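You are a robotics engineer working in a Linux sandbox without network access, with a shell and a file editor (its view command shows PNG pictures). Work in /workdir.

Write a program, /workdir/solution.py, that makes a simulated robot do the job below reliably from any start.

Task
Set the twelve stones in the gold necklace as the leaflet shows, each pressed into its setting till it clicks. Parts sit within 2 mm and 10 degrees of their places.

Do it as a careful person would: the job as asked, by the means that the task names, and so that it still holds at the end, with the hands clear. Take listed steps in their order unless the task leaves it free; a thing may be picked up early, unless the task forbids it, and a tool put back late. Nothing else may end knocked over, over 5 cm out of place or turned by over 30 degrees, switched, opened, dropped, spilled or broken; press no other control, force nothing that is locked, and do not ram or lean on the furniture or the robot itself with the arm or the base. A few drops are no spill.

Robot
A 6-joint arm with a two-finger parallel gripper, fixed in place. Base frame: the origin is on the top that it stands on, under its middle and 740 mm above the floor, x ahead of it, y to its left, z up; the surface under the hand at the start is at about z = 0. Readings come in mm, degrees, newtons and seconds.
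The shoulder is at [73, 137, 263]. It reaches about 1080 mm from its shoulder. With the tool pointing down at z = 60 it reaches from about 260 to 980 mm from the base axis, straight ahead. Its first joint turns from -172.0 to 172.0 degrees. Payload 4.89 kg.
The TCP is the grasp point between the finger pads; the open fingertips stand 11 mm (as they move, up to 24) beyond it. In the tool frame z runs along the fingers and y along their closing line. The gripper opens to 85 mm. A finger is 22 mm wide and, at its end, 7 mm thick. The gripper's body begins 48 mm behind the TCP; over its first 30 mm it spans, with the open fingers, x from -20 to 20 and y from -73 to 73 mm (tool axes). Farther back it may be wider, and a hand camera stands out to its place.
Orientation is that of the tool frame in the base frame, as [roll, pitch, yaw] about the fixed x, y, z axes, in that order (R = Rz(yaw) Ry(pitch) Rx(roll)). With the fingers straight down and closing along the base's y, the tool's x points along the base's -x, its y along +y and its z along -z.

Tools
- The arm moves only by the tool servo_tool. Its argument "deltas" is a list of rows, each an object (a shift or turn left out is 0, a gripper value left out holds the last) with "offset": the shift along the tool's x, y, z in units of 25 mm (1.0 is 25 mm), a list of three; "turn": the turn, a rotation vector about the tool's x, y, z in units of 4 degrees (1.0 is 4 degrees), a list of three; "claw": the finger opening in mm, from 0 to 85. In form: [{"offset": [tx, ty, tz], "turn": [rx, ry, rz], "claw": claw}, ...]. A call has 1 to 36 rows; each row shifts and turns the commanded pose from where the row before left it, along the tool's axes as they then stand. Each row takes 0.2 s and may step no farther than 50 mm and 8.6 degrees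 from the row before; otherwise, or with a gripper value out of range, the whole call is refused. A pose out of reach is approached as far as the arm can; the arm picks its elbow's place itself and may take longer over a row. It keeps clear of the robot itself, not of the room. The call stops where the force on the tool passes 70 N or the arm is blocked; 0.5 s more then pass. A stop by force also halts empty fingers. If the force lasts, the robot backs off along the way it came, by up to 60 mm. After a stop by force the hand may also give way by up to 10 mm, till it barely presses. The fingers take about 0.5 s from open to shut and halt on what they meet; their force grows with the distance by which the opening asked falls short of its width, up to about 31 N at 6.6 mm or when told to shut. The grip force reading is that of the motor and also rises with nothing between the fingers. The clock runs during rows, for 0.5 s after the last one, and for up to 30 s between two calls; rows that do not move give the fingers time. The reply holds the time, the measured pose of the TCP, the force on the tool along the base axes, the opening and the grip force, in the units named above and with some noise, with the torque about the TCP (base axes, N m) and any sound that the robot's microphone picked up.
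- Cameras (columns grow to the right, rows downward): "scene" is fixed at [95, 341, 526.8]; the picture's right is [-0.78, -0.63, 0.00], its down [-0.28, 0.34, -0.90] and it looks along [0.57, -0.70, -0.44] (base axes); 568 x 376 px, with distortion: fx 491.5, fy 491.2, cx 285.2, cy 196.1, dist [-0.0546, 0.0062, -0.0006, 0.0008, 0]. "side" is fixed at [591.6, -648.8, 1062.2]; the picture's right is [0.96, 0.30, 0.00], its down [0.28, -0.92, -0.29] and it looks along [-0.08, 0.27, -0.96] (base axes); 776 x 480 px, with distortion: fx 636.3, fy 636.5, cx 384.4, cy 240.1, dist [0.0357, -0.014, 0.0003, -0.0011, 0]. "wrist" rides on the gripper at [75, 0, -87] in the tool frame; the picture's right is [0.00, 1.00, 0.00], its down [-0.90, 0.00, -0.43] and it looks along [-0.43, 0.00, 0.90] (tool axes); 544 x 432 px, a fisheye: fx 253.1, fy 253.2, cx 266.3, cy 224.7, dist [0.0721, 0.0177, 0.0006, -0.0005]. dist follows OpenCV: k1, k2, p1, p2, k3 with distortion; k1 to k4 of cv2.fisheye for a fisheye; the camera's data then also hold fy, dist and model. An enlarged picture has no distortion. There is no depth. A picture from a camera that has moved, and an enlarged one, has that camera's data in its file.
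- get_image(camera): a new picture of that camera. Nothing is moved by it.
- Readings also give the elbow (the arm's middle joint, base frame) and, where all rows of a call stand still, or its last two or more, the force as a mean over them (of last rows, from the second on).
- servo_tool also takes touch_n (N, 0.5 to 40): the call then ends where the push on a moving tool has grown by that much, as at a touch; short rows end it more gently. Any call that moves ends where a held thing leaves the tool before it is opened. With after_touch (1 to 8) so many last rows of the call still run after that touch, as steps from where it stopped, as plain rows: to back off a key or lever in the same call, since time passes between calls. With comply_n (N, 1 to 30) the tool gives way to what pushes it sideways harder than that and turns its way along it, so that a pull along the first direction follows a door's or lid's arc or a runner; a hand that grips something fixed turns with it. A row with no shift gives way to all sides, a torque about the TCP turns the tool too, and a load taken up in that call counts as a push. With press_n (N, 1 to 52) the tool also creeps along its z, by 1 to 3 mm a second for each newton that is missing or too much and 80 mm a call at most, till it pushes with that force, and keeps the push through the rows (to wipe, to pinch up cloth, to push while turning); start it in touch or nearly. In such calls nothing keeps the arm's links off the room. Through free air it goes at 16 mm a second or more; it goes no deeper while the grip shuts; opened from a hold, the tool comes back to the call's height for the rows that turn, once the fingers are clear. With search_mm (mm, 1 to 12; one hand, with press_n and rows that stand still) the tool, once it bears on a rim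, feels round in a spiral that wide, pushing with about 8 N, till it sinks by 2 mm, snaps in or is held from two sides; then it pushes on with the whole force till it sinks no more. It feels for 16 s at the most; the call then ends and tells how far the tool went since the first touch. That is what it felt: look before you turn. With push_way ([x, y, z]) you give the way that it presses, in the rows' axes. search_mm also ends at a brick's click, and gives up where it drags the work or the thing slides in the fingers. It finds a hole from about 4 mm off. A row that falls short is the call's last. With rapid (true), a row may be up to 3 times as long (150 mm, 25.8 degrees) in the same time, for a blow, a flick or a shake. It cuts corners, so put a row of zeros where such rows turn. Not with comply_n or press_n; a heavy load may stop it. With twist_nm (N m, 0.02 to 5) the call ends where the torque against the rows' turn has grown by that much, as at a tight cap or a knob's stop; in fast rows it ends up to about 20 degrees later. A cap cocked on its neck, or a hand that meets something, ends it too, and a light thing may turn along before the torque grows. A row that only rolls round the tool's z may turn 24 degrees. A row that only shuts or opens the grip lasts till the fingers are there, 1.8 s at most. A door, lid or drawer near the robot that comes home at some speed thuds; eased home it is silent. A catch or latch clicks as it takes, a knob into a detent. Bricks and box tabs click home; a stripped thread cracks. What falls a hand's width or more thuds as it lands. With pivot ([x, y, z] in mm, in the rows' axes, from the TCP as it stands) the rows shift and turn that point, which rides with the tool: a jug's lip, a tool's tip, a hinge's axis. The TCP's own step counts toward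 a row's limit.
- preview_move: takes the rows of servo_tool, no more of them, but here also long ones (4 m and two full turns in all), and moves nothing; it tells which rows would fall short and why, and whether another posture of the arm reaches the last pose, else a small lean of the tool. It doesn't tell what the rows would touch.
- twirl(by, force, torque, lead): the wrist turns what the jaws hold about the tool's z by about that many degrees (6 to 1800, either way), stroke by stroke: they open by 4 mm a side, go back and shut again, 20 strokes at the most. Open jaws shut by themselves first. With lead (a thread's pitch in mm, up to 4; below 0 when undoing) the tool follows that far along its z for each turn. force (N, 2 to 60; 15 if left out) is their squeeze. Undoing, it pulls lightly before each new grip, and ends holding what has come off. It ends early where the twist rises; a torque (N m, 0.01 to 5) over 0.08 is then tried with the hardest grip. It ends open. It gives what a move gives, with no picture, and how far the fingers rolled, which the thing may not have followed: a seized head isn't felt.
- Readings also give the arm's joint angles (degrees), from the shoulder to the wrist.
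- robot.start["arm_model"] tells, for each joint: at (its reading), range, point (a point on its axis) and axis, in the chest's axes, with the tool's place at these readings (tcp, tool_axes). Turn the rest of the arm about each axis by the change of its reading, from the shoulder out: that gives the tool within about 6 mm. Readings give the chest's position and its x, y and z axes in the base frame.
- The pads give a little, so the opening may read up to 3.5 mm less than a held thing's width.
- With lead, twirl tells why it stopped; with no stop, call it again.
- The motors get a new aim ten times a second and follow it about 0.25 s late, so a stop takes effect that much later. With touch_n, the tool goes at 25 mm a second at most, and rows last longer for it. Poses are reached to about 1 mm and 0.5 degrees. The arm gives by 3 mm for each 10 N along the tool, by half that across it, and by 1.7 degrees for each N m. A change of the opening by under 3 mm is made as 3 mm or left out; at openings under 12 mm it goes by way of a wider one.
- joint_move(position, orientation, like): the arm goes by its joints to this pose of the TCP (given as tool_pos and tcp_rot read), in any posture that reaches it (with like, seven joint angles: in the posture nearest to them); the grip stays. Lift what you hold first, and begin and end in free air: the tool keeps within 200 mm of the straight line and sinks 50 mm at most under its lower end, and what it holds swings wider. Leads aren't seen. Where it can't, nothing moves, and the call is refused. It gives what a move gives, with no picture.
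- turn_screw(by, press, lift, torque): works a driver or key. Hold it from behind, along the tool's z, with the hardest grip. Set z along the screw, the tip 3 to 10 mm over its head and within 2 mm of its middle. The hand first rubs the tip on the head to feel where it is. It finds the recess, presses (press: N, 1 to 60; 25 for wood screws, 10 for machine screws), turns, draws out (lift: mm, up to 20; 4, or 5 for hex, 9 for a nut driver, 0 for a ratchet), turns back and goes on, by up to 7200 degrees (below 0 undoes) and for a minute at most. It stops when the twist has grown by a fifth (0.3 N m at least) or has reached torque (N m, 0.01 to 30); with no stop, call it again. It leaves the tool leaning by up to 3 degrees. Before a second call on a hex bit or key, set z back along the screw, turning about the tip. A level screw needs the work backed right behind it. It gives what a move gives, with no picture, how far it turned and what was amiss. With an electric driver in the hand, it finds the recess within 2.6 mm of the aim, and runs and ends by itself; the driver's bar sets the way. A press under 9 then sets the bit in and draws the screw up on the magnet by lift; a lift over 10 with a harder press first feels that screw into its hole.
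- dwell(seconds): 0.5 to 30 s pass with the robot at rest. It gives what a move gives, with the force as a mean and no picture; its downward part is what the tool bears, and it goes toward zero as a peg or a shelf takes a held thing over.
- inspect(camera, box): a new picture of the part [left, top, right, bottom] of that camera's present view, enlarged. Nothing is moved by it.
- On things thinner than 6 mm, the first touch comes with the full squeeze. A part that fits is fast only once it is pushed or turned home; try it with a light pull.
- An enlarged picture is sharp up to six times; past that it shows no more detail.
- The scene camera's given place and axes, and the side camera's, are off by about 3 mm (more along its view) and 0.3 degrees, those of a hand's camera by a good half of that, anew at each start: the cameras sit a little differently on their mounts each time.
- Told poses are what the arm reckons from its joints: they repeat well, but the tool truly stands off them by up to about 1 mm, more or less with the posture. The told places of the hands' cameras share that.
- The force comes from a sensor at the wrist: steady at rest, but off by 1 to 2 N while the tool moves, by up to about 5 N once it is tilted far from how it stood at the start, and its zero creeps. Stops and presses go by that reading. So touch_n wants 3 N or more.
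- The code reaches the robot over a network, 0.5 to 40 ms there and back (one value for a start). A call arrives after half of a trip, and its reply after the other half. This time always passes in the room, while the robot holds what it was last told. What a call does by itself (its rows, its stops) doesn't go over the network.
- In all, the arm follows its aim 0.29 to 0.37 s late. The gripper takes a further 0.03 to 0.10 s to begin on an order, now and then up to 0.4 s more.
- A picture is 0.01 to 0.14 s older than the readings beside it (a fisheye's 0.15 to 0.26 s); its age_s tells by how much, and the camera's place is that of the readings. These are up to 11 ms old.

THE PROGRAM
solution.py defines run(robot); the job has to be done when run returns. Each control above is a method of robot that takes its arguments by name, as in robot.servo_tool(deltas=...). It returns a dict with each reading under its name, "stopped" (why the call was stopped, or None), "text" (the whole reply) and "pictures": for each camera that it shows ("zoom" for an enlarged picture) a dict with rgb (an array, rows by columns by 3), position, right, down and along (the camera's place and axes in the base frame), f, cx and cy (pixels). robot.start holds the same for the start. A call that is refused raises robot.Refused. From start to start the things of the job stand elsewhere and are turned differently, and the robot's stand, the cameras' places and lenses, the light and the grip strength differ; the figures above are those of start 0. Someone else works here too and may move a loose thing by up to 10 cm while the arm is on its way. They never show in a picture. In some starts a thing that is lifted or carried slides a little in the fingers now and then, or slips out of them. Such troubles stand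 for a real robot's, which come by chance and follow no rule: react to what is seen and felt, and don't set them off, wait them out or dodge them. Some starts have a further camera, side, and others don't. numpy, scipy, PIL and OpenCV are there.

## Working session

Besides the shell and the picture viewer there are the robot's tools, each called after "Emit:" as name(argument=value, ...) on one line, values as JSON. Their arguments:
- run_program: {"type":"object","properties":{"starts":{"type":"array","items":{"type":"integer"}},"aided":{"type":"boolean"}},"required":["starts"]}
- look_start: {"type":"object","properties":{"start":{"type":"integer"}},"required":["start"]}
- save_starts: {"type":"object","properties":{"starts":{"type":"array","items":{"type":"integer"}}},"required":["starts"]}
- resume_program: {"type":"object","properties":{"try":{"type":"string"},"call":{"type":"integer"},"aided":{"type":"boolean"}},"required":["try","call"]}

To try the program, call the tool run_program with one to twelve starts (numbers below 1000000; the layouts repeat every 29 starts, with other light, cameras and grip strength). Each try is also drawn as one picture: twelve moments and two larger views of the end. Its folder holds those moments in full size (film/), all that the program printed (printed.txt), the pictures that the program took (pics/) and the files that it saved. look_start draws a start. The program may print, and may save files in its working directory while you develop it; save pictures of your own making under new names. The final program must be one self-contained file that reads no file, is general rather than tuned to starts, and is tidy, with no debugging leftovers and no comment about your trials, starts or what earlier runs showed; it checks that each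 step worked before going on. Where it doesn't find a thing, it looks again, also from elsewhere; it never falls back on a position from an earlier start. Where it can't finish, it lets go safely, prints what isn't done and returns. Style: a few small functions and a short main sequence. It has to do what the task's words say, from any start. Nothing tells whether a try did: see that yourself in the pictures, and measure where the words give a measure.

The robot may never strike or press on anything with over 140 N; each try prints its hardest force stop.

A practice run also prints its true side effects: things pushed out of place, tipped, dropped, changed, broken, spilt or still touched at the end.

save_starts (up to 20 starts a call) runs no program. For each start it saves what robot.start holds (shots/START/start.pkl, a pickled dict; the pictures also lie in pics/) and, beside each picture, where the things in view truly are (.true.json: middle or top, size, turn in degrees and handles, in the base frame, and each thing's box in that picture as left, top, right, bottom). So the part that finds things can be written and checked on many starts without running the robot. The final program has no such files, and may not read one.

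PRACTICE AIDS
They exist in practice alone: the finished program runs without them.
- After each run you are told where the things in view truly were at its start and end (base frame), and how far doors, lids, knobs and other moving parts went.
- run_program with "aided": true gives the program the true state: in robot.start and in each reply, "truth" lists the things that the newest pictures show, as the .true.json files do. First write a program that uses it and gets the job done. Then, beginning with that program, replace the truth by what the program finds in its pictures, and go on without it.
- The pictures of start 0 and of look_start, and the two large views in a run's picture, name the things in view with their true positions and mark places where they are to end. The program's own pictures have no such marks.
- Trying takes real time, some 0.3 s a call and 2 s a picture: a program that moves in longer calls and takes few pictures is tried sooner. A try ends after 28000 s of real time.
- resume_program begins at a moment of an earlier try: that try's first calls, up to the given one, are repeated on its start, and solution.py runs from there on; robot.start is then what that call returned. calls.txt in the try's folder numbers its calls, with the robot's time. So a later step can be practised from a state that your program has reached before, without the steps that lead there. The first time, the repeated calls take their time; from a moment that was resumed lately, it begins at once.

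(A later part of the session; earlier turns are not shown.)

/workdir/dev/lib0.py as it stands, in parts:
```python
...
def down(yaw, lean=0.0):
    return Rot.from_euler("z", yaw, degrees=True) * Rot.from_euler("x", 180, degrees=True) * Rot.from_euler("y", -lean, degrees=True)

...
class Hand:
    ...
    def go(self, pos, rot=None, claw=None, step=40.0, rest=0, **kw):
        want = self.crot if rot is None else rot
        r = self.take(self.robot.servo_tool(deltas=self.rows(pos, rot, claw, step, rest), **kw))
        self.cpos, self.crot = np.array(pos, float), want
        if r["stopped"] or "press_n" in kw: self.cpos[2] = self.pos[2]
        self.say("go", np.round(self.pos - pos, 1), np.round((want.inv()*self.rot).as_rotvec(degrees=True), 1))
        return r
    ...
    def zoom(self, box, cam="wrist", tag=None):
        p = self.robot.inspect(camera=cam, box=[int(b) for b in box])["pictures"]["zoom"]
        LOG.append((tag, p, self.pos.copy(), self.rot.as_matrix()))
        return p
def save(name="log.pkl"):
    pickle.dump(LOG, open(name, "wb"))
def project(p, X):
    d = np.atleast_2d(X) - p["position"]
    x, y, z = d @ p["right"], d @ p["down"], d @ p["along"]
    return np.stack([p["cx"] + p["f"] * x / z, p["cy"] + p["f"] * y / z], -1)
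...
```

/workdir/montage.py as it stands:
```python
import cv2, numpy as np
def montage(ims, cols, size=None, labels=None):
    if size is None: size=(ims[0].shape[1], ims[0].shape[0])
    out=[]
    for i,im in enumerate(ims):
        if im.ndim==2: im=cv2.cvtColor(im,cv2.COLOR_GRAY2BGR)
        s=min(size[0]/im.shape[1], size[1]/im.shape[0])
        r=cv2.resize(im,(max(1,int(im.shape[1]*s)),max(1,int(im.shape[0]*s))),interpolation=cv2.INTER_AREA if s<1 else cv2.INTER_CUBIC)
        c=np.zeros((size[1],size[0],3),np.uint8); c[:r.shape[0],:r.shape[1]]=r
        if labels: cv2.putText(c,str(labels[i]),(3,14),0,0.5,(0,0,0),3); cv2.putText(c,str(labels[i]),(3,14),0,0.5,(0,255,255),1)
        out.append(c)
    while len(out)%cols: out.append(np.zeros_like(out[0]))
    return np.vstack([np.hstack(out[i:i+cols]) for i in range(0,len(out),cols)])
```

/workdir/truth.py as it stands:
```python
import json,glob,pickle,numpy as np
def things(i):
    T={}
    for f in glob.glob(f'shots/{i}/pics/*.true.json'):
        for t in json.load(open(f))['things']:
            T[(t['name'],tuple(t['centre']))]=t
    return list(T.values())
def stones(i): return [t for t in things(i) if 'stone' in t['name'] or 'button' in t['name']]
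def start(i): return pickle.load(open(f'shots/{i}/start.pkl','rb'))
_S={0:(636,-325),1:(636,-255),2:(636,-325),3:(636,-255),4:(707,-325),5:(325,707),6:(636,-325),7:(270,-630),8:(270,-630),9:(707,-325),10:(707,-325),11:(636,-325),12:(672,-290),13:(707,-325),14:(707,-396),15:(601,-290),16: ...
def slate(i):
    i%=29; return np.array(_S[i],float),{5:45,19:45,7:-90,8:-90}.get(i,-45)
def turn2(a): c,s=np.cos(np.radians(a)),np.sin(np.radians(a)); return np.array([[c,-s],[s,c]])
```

View /workdir/tmp/a.png

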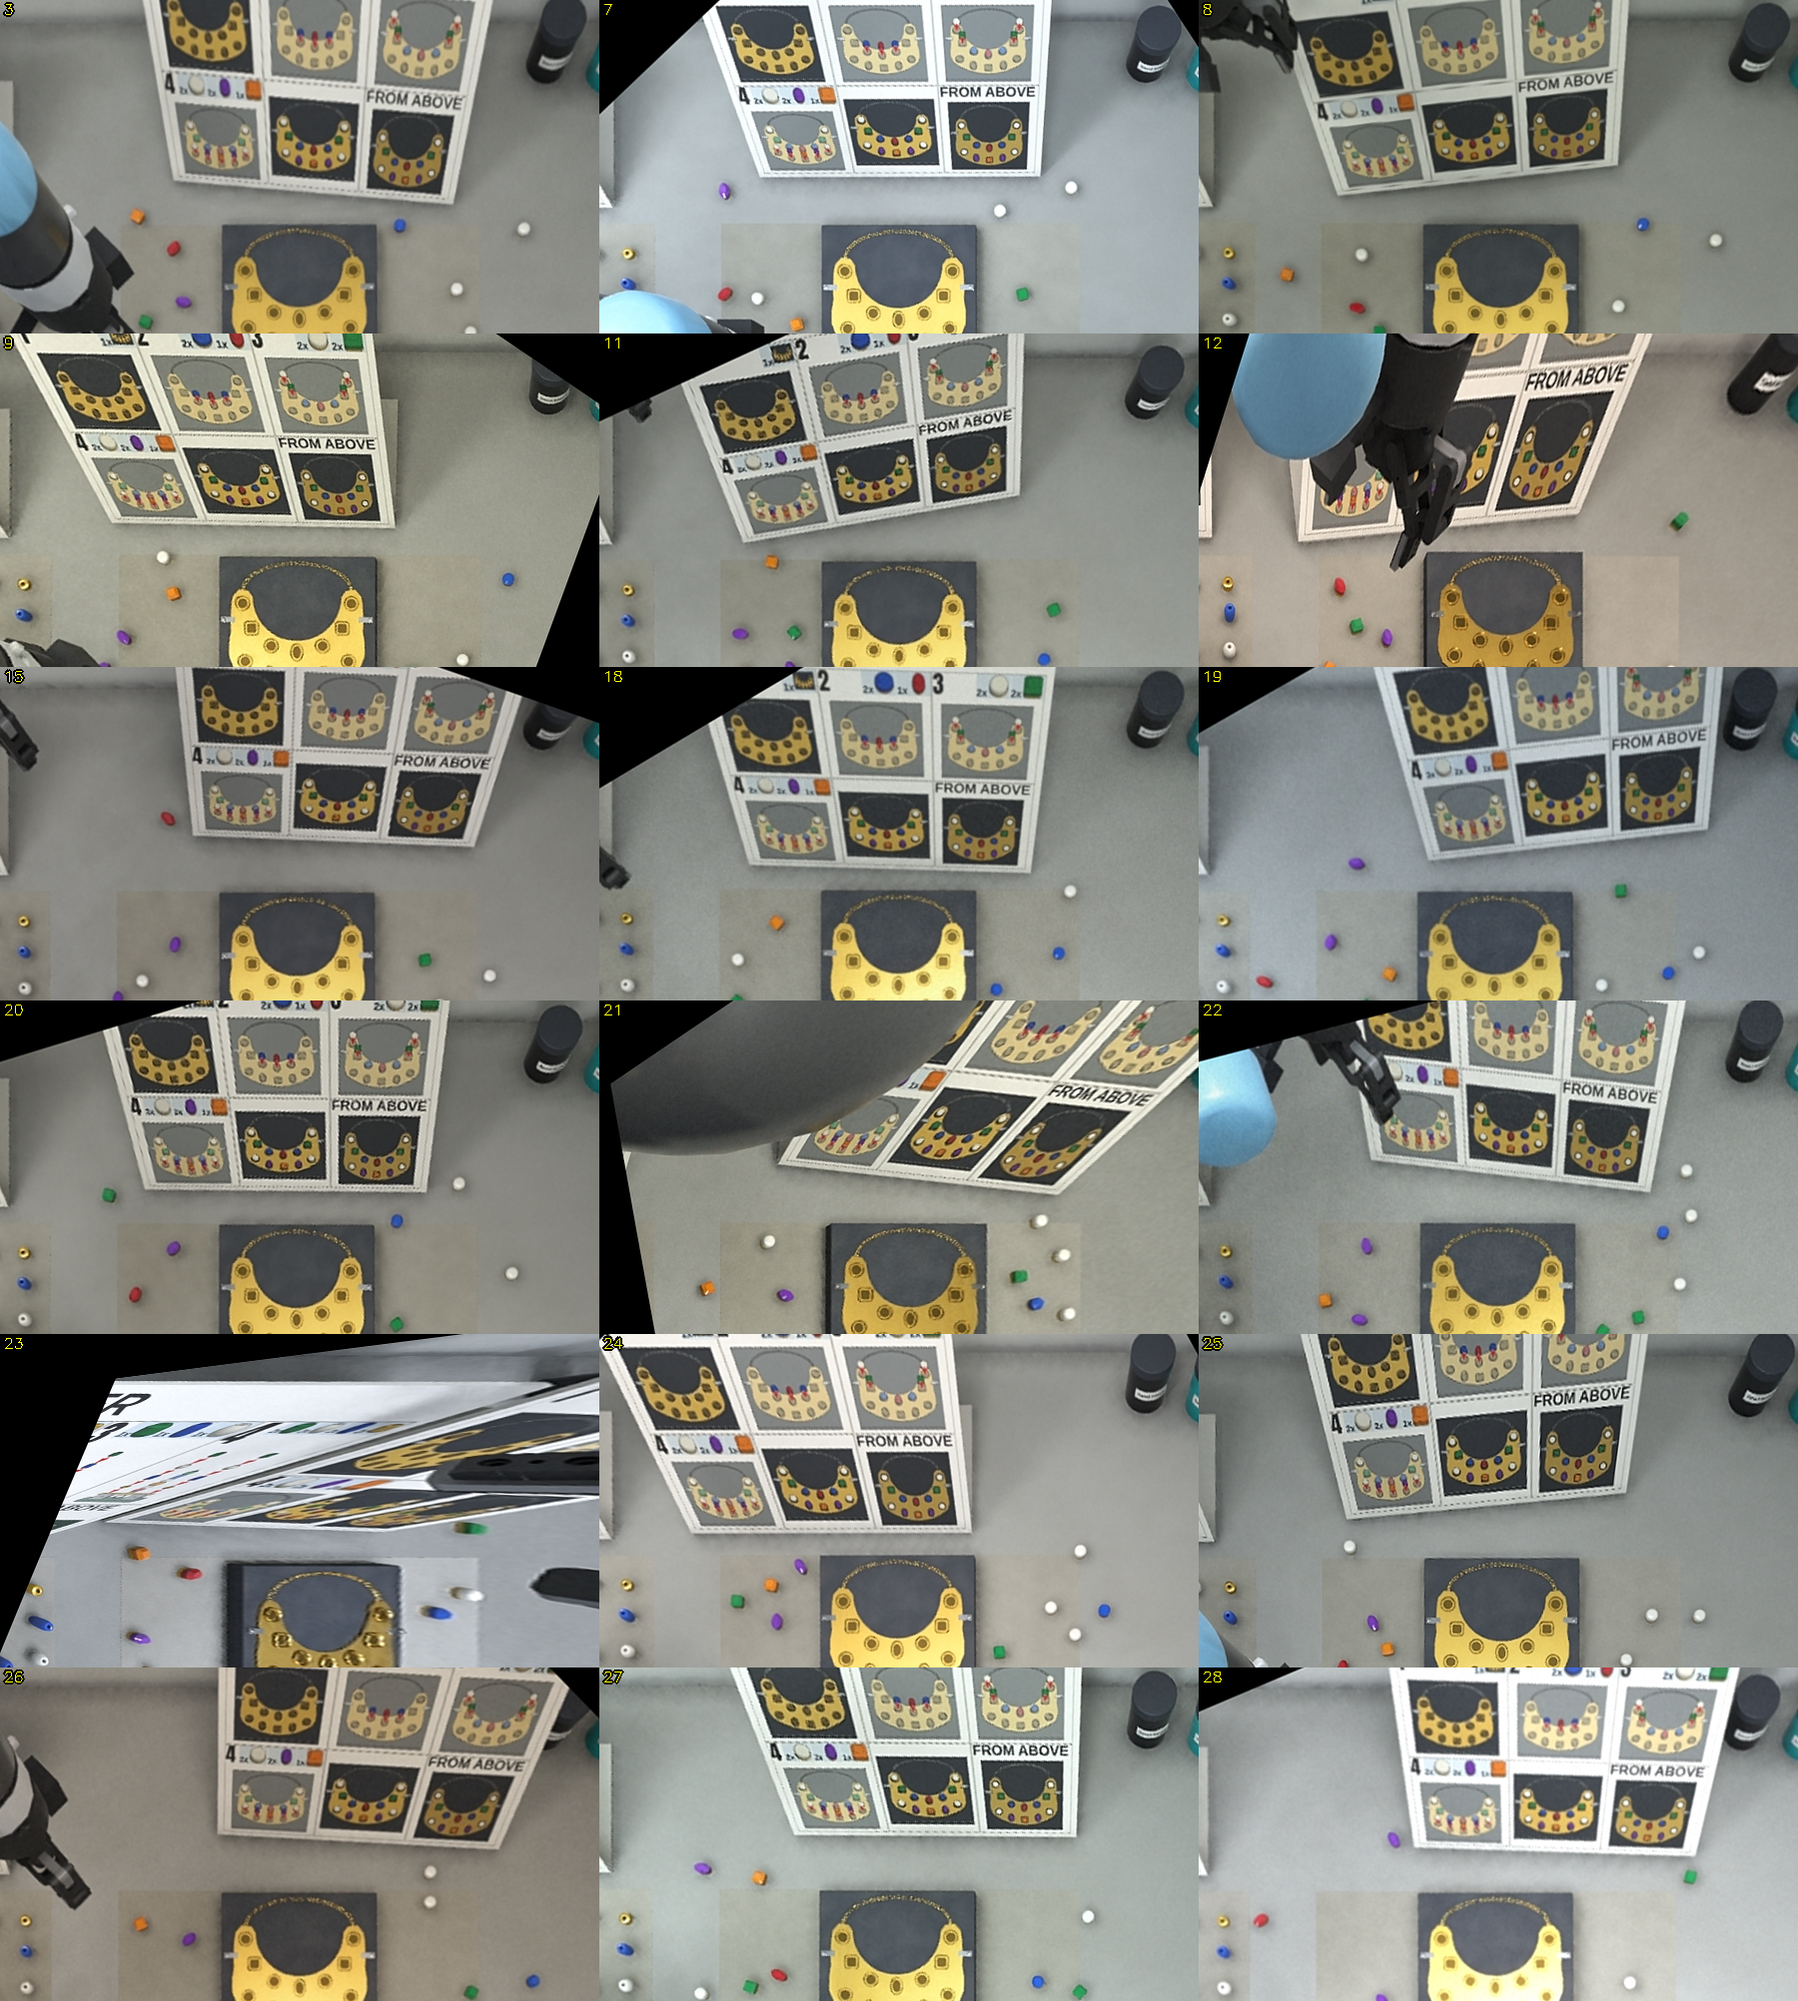

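```bash
cd /workdir; cat > dev/e4.py <<'E'
def run(robot):
    h = Hand(robot)
    S = np.array([636., -255, 0]); A = Rot.from_euler("z", -45, degrees=True)
    W = lambda u, v, z: S + A.apply([u, v, z])
    sc = robot.start["pictures"]["scene"]
    P = W(0, -60, 90)
    h.go(h.pos + [0, 0, 40]); h.go(P + [0, 0, 250], down(225)); h.go(P)
    az = np.degrees(np.arctan2(*(sc["position"] - P)[1::-1]))
    for yaw, w in ((az, 85), (az, 30), (az + 90, 30), (az - 90, 30)):
        h.go(P, down(yaw), claw=w, rest=3)
        u, v = project(sc, P + [0, 0, 130])[0]
        h.zoom([u - 150, v - 100, u + 150, v + 100], "scene", "hand")
    h.go(P, down(225), claw=85)
    h.go(W(0, -60, 300), down(225))
    h.go(W(0, -60, 300), down(225, 40))
    h.zoom([116, 30, 416, 330], tag="leaf")
    h.zoom([0, 0, 544, 432], tag="leaf")
    h.go(W(-150, -60, 300), down(225, 40))
    h.zoom([116, 30, 416, 330], tag="leaf")
    h.go(W(100, -60, 200), down(225, 40))
    h.zoom([116, 30, 416, 330], tag="leaf")
    h.zoom([0, 0, 568, 376], "scene", "leaf")
    save()
E
cat dev/lib0.py dev/e4.py > solution.py
```

```text
(no output)
```

Emit:
run_program(starts=[22])

```text
start 22: the program ran to its end; ended at 30 s after 21 calls; force stops 0; side effects: none; picture: runs/007_start22/film.png
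truly, at the start (base frame, mm): white pearl button middle [466.0, -276.0, 6.0], turned -70.0 degrees; square green stone middle [712.0, -400.0, 6.0], turned -170.0 degrees; round blue stone middle [880.0, -359.0, 6.0], turned -27.0 degrees; oval red stone middle [393.0, -279.0, 6.0], turned -102.0 degrees; round blue stone middle [668.0, -448.0, 6.0], turned -2.0 degrees; square green stone middle [764.0, -423.0, 6.0], turned 148.0 degrees; white pearl button middle [969.0, -319.0, 6.0], turned -160.0 degrees; white pearl button middle [927.0, -372.0, 6.0], turned 11.0 degrees; oval purple stone middle [552.0, -62.0, 6.0], turned 143.0 degrees; square orange stone middle [451.0, -75.0, 6.0], turned -33.0 degrees; oval purple stone middle [467.0, -132.0, 6.0], turned -138.0 degrees; white pearl button middle [843.0, -432.0, 6.0], turned -108.0 degrees; necklace leaflet middle [854.0, -78.0, 133.0], turned -51.0 degrees; setting slate middle [636.0, -255.0, 10.0], turned -45.0 degrees; gold spacer bead middle [397.0, 81.0, 5.0], turned 17.0 degrees; blue barrel bead middle [366.0, 46.0, 10.0], turned 79.0 degrees
truly, at the end (base frame, mm): white pearl button middle [466.0, -276.0, 6.0], turned -70.0 degrees; square green stone middle [712.0, -400.0, 6.0], turned -170.0 degrees; round blue stone middle [880.0, -359.0, 6.0], turned -27.0 degrees; oval red stone middle [393.0, -279.0, 6.0], turned -102.0 degrees; round blue stone middle [668.0, -448.0, 6.0], turned -2.0 degrees; square green stone middle [764.0, -423.0, 6.0], turned 148.0 degrees; white pearl button middle [969.0, -319.0, 6.0], turned -160.0 degrees; white pearl button middle [927.0, -372.0, 6.0], turned 11.0 degrees; oval purple stone middle [552.0, -62.0, 6.0], turned 143.0 degrees; square orange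 stone middle [451.0, -75.0, 6.0], turned -33.0 degrees; oval purple stone middle [467.0, -132.0, 6.0], turned -138.0 degrees; white pearl button middle [843.0, -432.0, 6.0], turned -108.0 degrees; setting slate middle [636.0, -255.0, 10.0], turned -45.0 degrees; necklace leaflet middle [854.0, -78.0, 133.0], turned -51.0 degrees
go [0.  0.2 0.3] [0. 0. 0.] | t 0.9 [627.0, -73.8, 339.4] [-180.0, -0.1, -179.9] F [-0.1, 0.2, -0.5] M [-0.04, -0.02, 0.02] w 85.1 0.0  {}
go [-0.4 -1.  -0.1] [0.1 0.1 0.2] | t 2.9 [593.2, -298.4, 339.9] [-179.9, -0.1, -135.2] F [0.6, 0.1, -0.2] M [-0.05, 0.12, 0.01] w 85.1 0.0  {}
go [-0.1 -0.1 -0.4] [-0.   0.2  0.2] | t 4.9 [593.5, -297.5, 89.6] [-180.0, -0.2, -135.2] F [0.2, 0.3, 0.1] M [-0.05, 0.03, 0.02] w 85.1 0.0  {}
go [ 0.  -0.4 -0.2] [-0.2 -0.3 -0.1] | t 8.7 [593.6, -297.8, 89.8] [179.8, 0.3, 122.4] F [0.0, 0.1, -0.2] M [-0.02, 0.01, 0.01] w 85.1 0.0  {'mean force': [-0.04, 0.07, -0.2]}
go [ 0.  -0.4 -0.2] [-0.2 -0.3 -0.2] | t 10.6 [593.6, -297.8, 89.8] [179.8, 0.3, 122.5] F [-0.2, -0.1, 0.2] M [0.01, -0.01, 0.01] w 30.1 0.1  {'mean force': [-0.1, 0.04, -0.14]}
go [ 0.1 -0.5 -0.4] [-0.1 -0.2  0.2] | t 14.2 [593.7, -297.9, 89.6] [179.9, 0.2, -147.9] F [0.2, 0.4, -0.1] M [-0.08, 0.02, 0.03] w 30.1 0.1  {'mean force': [-0.14, 0.29, -0.25]}
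go [ 1.1  0.3 -0.1] [ 0.2 -0.1 78.8] | t 17.6 [594.7, -297.1, 89.9] [-179.9, 0.2, -46.5] F [-0.3, -0.4, -0.5] M [0.03, -0.05, 0.0] w 30.1 0.0  {'out of reach, approached as far as the arm can': 'row 14 (row 14: joint 6 at its end (1 is at the shoulder); short by 1.0 mm and 8.0 degrees)'}
go [ 0.9  0.5 -0.2] [ 0.3  0.4 78.9] | t 22.5 [594.5, -296.9, 89.8] [-179.6, -0.1, 146.1] F [0.1, 0.1, 0.0] M [-0.05, 0.01, 0.01] w 85.1 0.0  {}
go [1.  1.2 0.1] [ 0.3  0.3 78.7] | t 24.3 [594.6, -296.2, 300.1] [-179.6, 0.0, 146.3] F [-0.1, 0.2, -0.2] M [-0.04, -0.02, 0.01] w 85.1 0.1  {}
go [ 1.   0.9 -0.1] [50.9  0.4 60.3] | t 26.1 [594.6, -296.5, 299.9] [-179.5, 39.8, 146.4] F [-0.8, -0.1, -0.7] M [-0.05, -0.1, 0.1] w 85.1 0.0  {}
go [ 1.904e+02  2.020e+01 -1.000e-01] [50.7  0.2 60.2] | t 27.8 [677.9, -171.2, 299.9] [-179.7, 40.0, 146.5] F [-1.0, -0.3, -0.4] M [-0.01, -0.1, 0.11] w 85.1 0.0  {}
go [-125.5  -11.6    0.7] [50.5  0.1 60.1] | t 29.8 [538.8, -379.7, 200.7] [-179.9, 40.0, 146.5] F [-1.4, 0.2, -0.1] M [-0.04, -0.1, 0.1] w 85.1 0.0  {}
```

```bash
cd /workdir; cat > dev/a2.py <<'E'
import sys; sys.path.insert(0,'dev'); sys.path.insert(0,'.')
from lib0 import *
from montage import *
L=pickle.load(open('runs/007_start22/log.pkl','rb'))
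ims=[]
for k,(tag,p,pos,R) in enumerate(L):
    print(tag,p['rgb'].shape,p['f'],p['cx'],p['cy'])
    if tag=='hand':
        a=np.arange(-130,130,.6); b=np.arange(-260,40,.6); Aa,Bb=np.meshgrid(a,b)
        X=pos+Aa[...,None]*R[:,1 if k<2 else 0]+Bb[...,None]*R[:,2]
        px=project(p,X.reshape(-1,3)).reshape(*Aa.shape,2).astype(np.float32)
        im=cv2.remap(p['rgb'],px[...,0],px[...,1],cv2.INTER_CUBIC)[...,::-1].copy()
        im=(255*(im/255)**0.6).astype(np.uint8)
        for t in range(-120,130,20): cv2.line(im,(int((t+130)/.6),0),(int((t+130)/.6),600),(0,0,255) if t==0 else (0,200,200),1) if t%40==0 else 0
        for t in range(-240,40,40): cv2.line(im,(0,int((t+260)/.6)),(600,int((t+260)/.6)),(0,0,255) if t==0 else (0,200,200),1)
        ims.append(im)
    else: ims.append(p['rgb'][...,::-1])
cv2.imwrite('tmp/a.png',montage(ims[:8],4,(440,500)))
E
python3 dev/a2.py
```

```text
hand (377, 568, 3) 914.0 335.8 301.6
hand (377, 568, 3) 914.0 335.8 301.6
hand (377, 568, 3) 914.0 335.8 301.6
hand (377, 568, 3) 914.0 335.8 301.6
leaf (544, 544, 3) 349.1 272.5 364.4
leaf (544, 544, 3) 126.8 271.8 271.8
leaf (544, 544, 3) 349.1 272.5 364.4
leaf (544, 544, 3) 349.1 272.5 364.4
leaf (377, 568, 3) 478.6 285.7 196.1
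```

View /workdir/tmp/a.png

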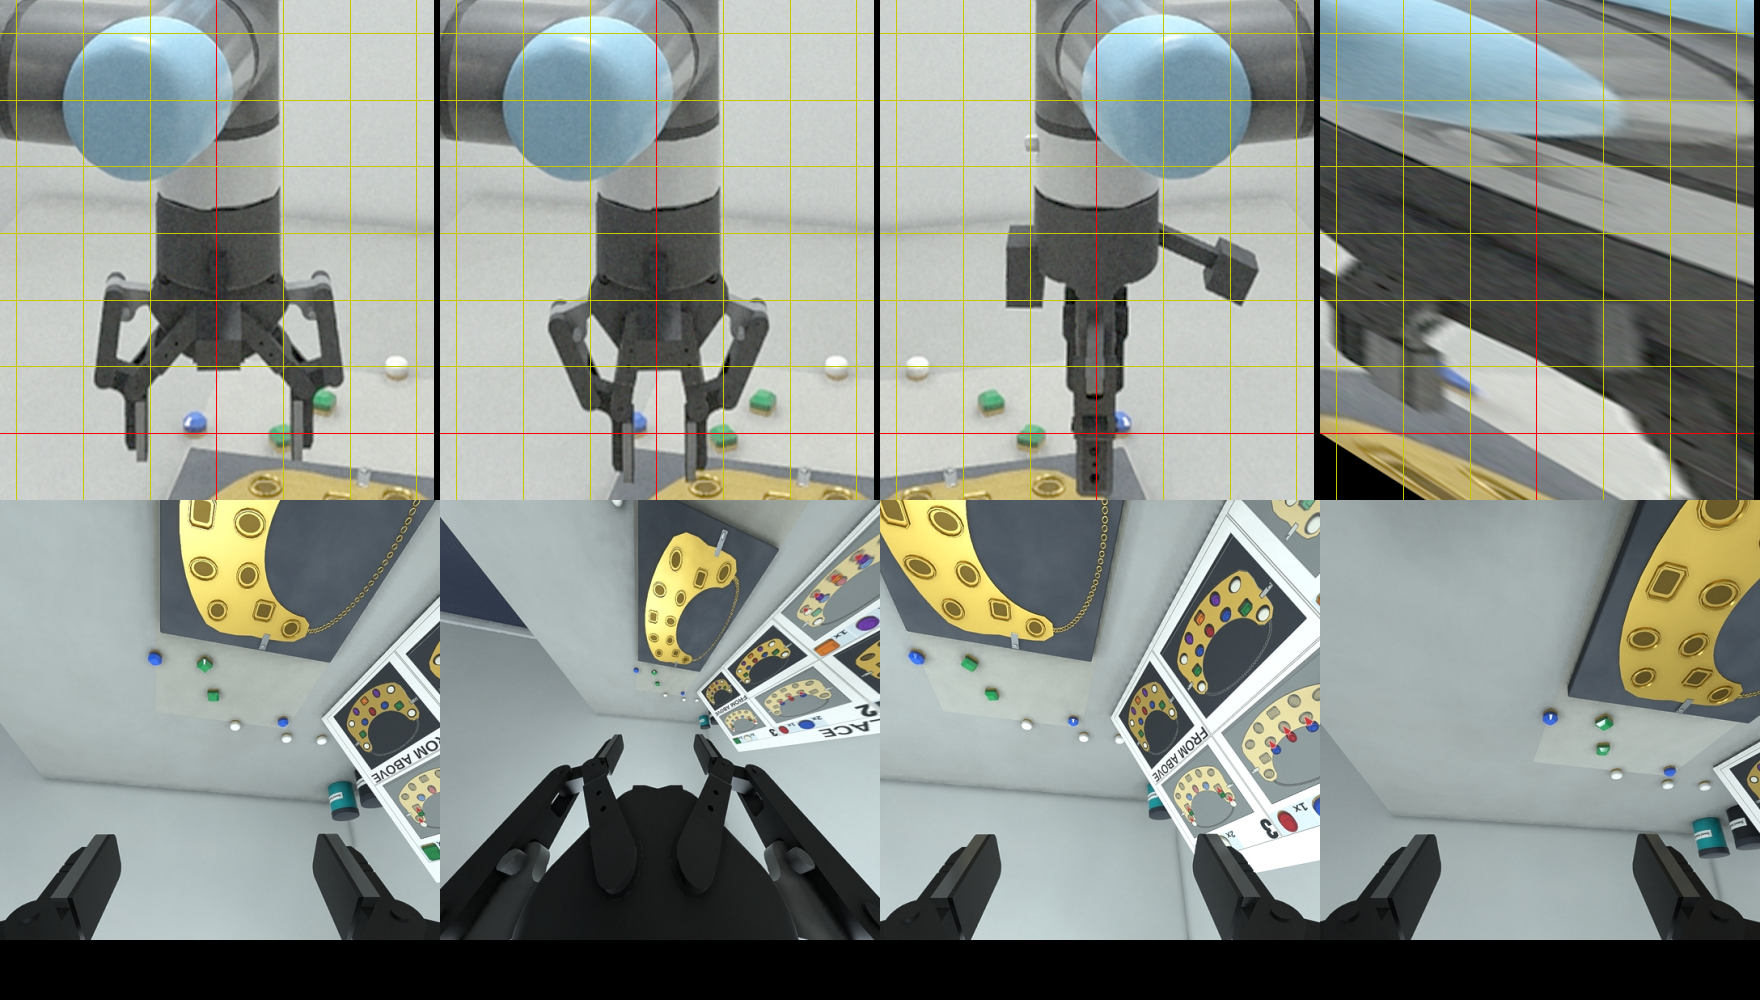

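```bash
cd /workdir; cat > dev/a3.py <<'E'
import sys; sys.path.insert(0,'dev'); sys.path.insert(0,'.')
from lib0 import *
from montage import *
from truth import *
import slates
L=pickle.load(open('runs/007_start22/log.pkl','rb'))
views=[(L[5][1],project),(L[6][1],project),(L[8][1],project),(start(22)['pictures']['side'],slates.project)]
def rect(p,pr,tilt,b0):
    a,s=np.meshgrid(np.arange(-240,240,.6),np.arange(350,-20,-.6))
    xy=np.stack([a,b0+s*np.sin(np.radians(tilt))],-1)@turn2(-51).T+(854,-78)
    X=np.dstack([xy,s*np.cos(np.radians(tilt))])
    px=pr(p,X.reshape(-1,3)).reshape(*a.shape,2).astype(np.float32)
    return cv2.remap(p['rgb'],px[...,0],px[...,1],cv2.INTER_CUBIC)[...,::-1].copy()
best=[]
for tilt in range(20,42,2):
  for b0 in (-100,-98,-96,-94,-92):
    R=[cv2.GaussianBlur(cv2.cvtColor(rect(p,pr,tilt,b0),cv2.COLOR_BGR2GRAY),(0,0),2)[150:560,400:720].astype(float) for p,pr in (views[0],views[2],views[3])]
    best.append((np.corrcoef([r.ravel() for r in R]).sum(),tilt,b0))
best.sort(reverse=True); print(best[:5])
_,tilt,b0=best[0]
ims=[rect(p,pr,tilt,b0) for p,pr in views]
for im in ims:
    for t in range(-200,201,50): cv2.line(im,(int((t+240)/.6),0),(int((t+240)/.6),700),(0,0,255) if t==0 else (0,200,200),1)
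    for t in range(0,350,50): cv2.line(im,(0,int((350-t)/.6)),(800,int((350-t)/.6)),(0,0,255) if t==0 else (0,200,200),1)
cv2.imwrite('tmp/a.png',montage([ims[0],ims[3]],2))
E
python3 dev/a3.py
```

```text
[(np.float64(7.795350894886528), 30, -98), (np.float64(7.685148600285567), 30, -96), (np.float64(7.505381023901721), 28, -92), (np.float64(7.472352452837788), 28, -94), (np.float64(7.438505460832648), 32, -100)]
```

View /workdir/tmp/a.png

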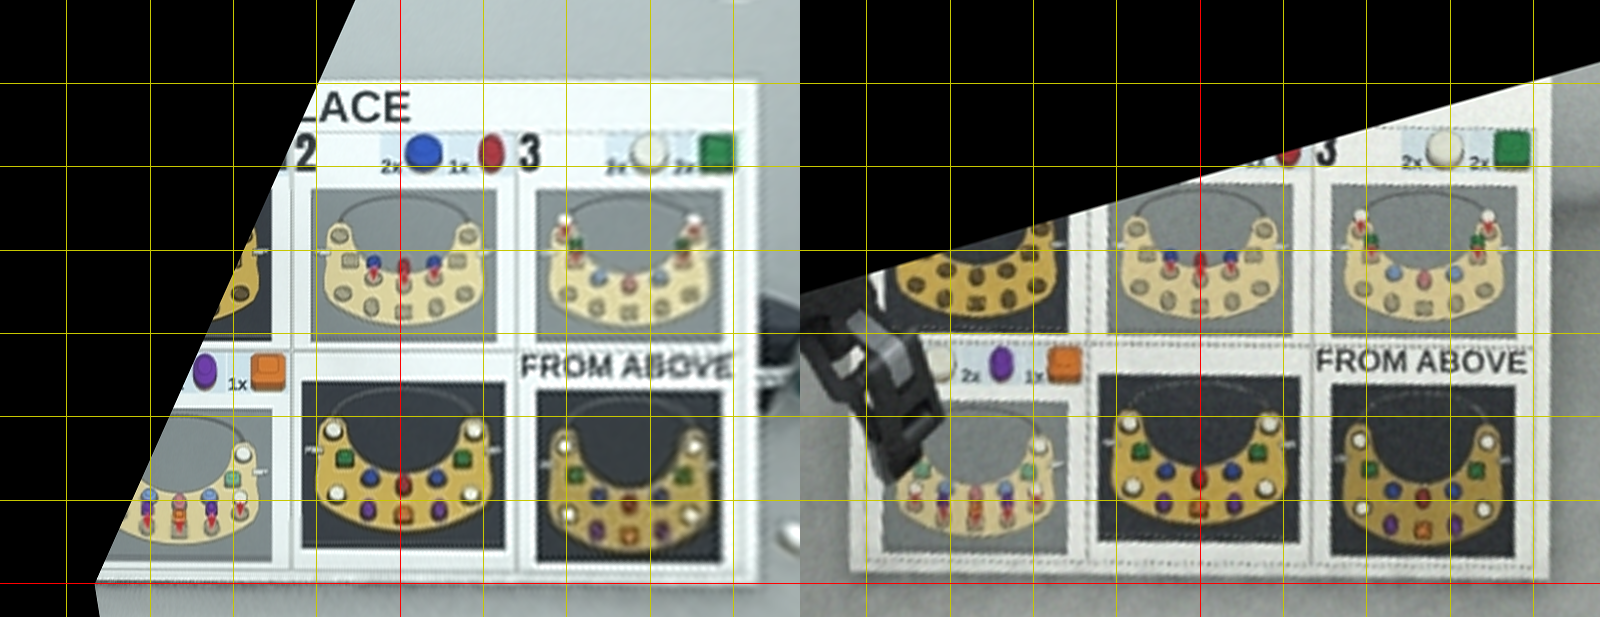

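```bash
cd /workdir; cat > dev/a4.py <<'E'
import sys; sys.path.insert(0,'dev'); sys.path.insert(0,'.')
from lib0 import *
from montage import *
from truth import *
from scipy.optimize import least_squares
L6=pickle.load(open('runs/006_start3/log.pkl','rb')); L4=pickle.load(open('runs/004_start3/log.pkl','rb'))
t=np.radians(np.arange(16)*22.5); C=np.c_[np.cos(t),np.sin(t)]
SQ=np.array([(sx*a,sy*b) for sx in(-1,1) for sy in (-1,1) for a,b in ((8.5,5.8),(5.8,8.5))])
cut=[(1,0),(1,3.5),(1,8.5),(0.57,13)]
items=[((461,-225),123,9*C,[(1,0),(1,3.5),(1,8.5),(.87,11),(.55,13)]),((450,-115),-65,SQ,cut),((511,-134),41,C*(7.5,11.5),cut),((633,-480),65,9*C,cut)]
ims=[]
for k,(xy,yaw,O,prof) in enumerate(items):
  for p in (L6[k][1],L4[6+k][1]):
    def verts(x): return np.concatenate([np.c_[O*s@turn2(yaw+x[2]).T+xy+x[:2],np.full(len(O),z)] for s,z in prof])
    hsv=cv2.cvtColor(cv2.GaussianBlur(p['rgb'],(0,0),1),cv2.COLOR_RGB2HSV)
    m=(hsv[...,1]>55).astype(np.uint8); m=cv2.morphologyEx(m,cv2.MORPH_OPEN,np.ones((3,3)))
    n,lab,st,ce=cv2.connectedComponentsWithStats(m); j=1+np.argmax(st[1:,4]); P=np.argwhere(lab==j)[:,::-1]
    a=np.radians(np.arange(0,360,10)); 
    if k==0: a=a[(a>np.pi)]
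    D=np.c_[np.cos(a),np.sin(a)]; sup=(P@D.T).max(0)
    f=least_squares(lambda x:(project(p,verts(x))@D.T).max(0)-sup,np.zeros(3)); print(k,f.x.round(2),f.fun.round(1)[::3])
    im=cv2.resize(p['rgb'][...,::-1],None,fx=2,fy=2,interpolation=cv2.INTER_CUBIC)
    for q in project(p,verts(f.x)): cv2.circle(im,tuple((q*2+.5).astype(int)),2,(0,0,255) if k!=3 else (0,255,255),-1)
    c=(project(p,verts(f.x)).mean(0)*2).astype(int); ims.append(im[max(0,c[1]-290):c[1]+290,c[0]-290:c[0]+290])
cv2.imwrite('tmp/a.png',montage(ims,4,(480,480)))
E
python3 dev/a4.py
```

```text
0 [0.44 1.5  0.12] [-0.3 -0.3 -0.5 -1.   1.2 -0. ]
0 [-0.29  0.75 -0.09] [-0.1 -0.2 -0.2  0.5 -0.4 -0.5]
1 [-0.37  0.5  -1.3 ] [-1.2 -0.5  4.7  5.7  3.  -4.1 -0.   3.8  1.9  3.7  2.2 -1.7]
1 [-0.53  0.46  0.14] [-1.9 -0.8 -3.6 -0.7 -1.5 -5.3 -1.5 -1.2 -3.2 -0.9 -1.  -4.7]
2 [-0.04  0.66 -0.3 ] [ 0.6 -1.3  5.2  6.7  4.9 -1.9 -0.1  1.2  3.2  1.5  2.3  1.5]
2 [-0.13 -0.01 -0.29] [ 0.  -1.3 -1.2  5.1 -1.3 -1.4 -0.4 -0.4  0.5  1.   0.4 -0.1]
3 [0.18 0.74 0.31] [-0.  -1.7  4.8  6.2  4.5 -1.6 -0.1  1.7  2.6  1.6  3.8  2.8]
3 [1.38 1.36 2.5 ] [-0.5  2.4  4.8  8.1  5.3  2.8 -1.   3.3  5.   6.9  4.7  3.8]
```

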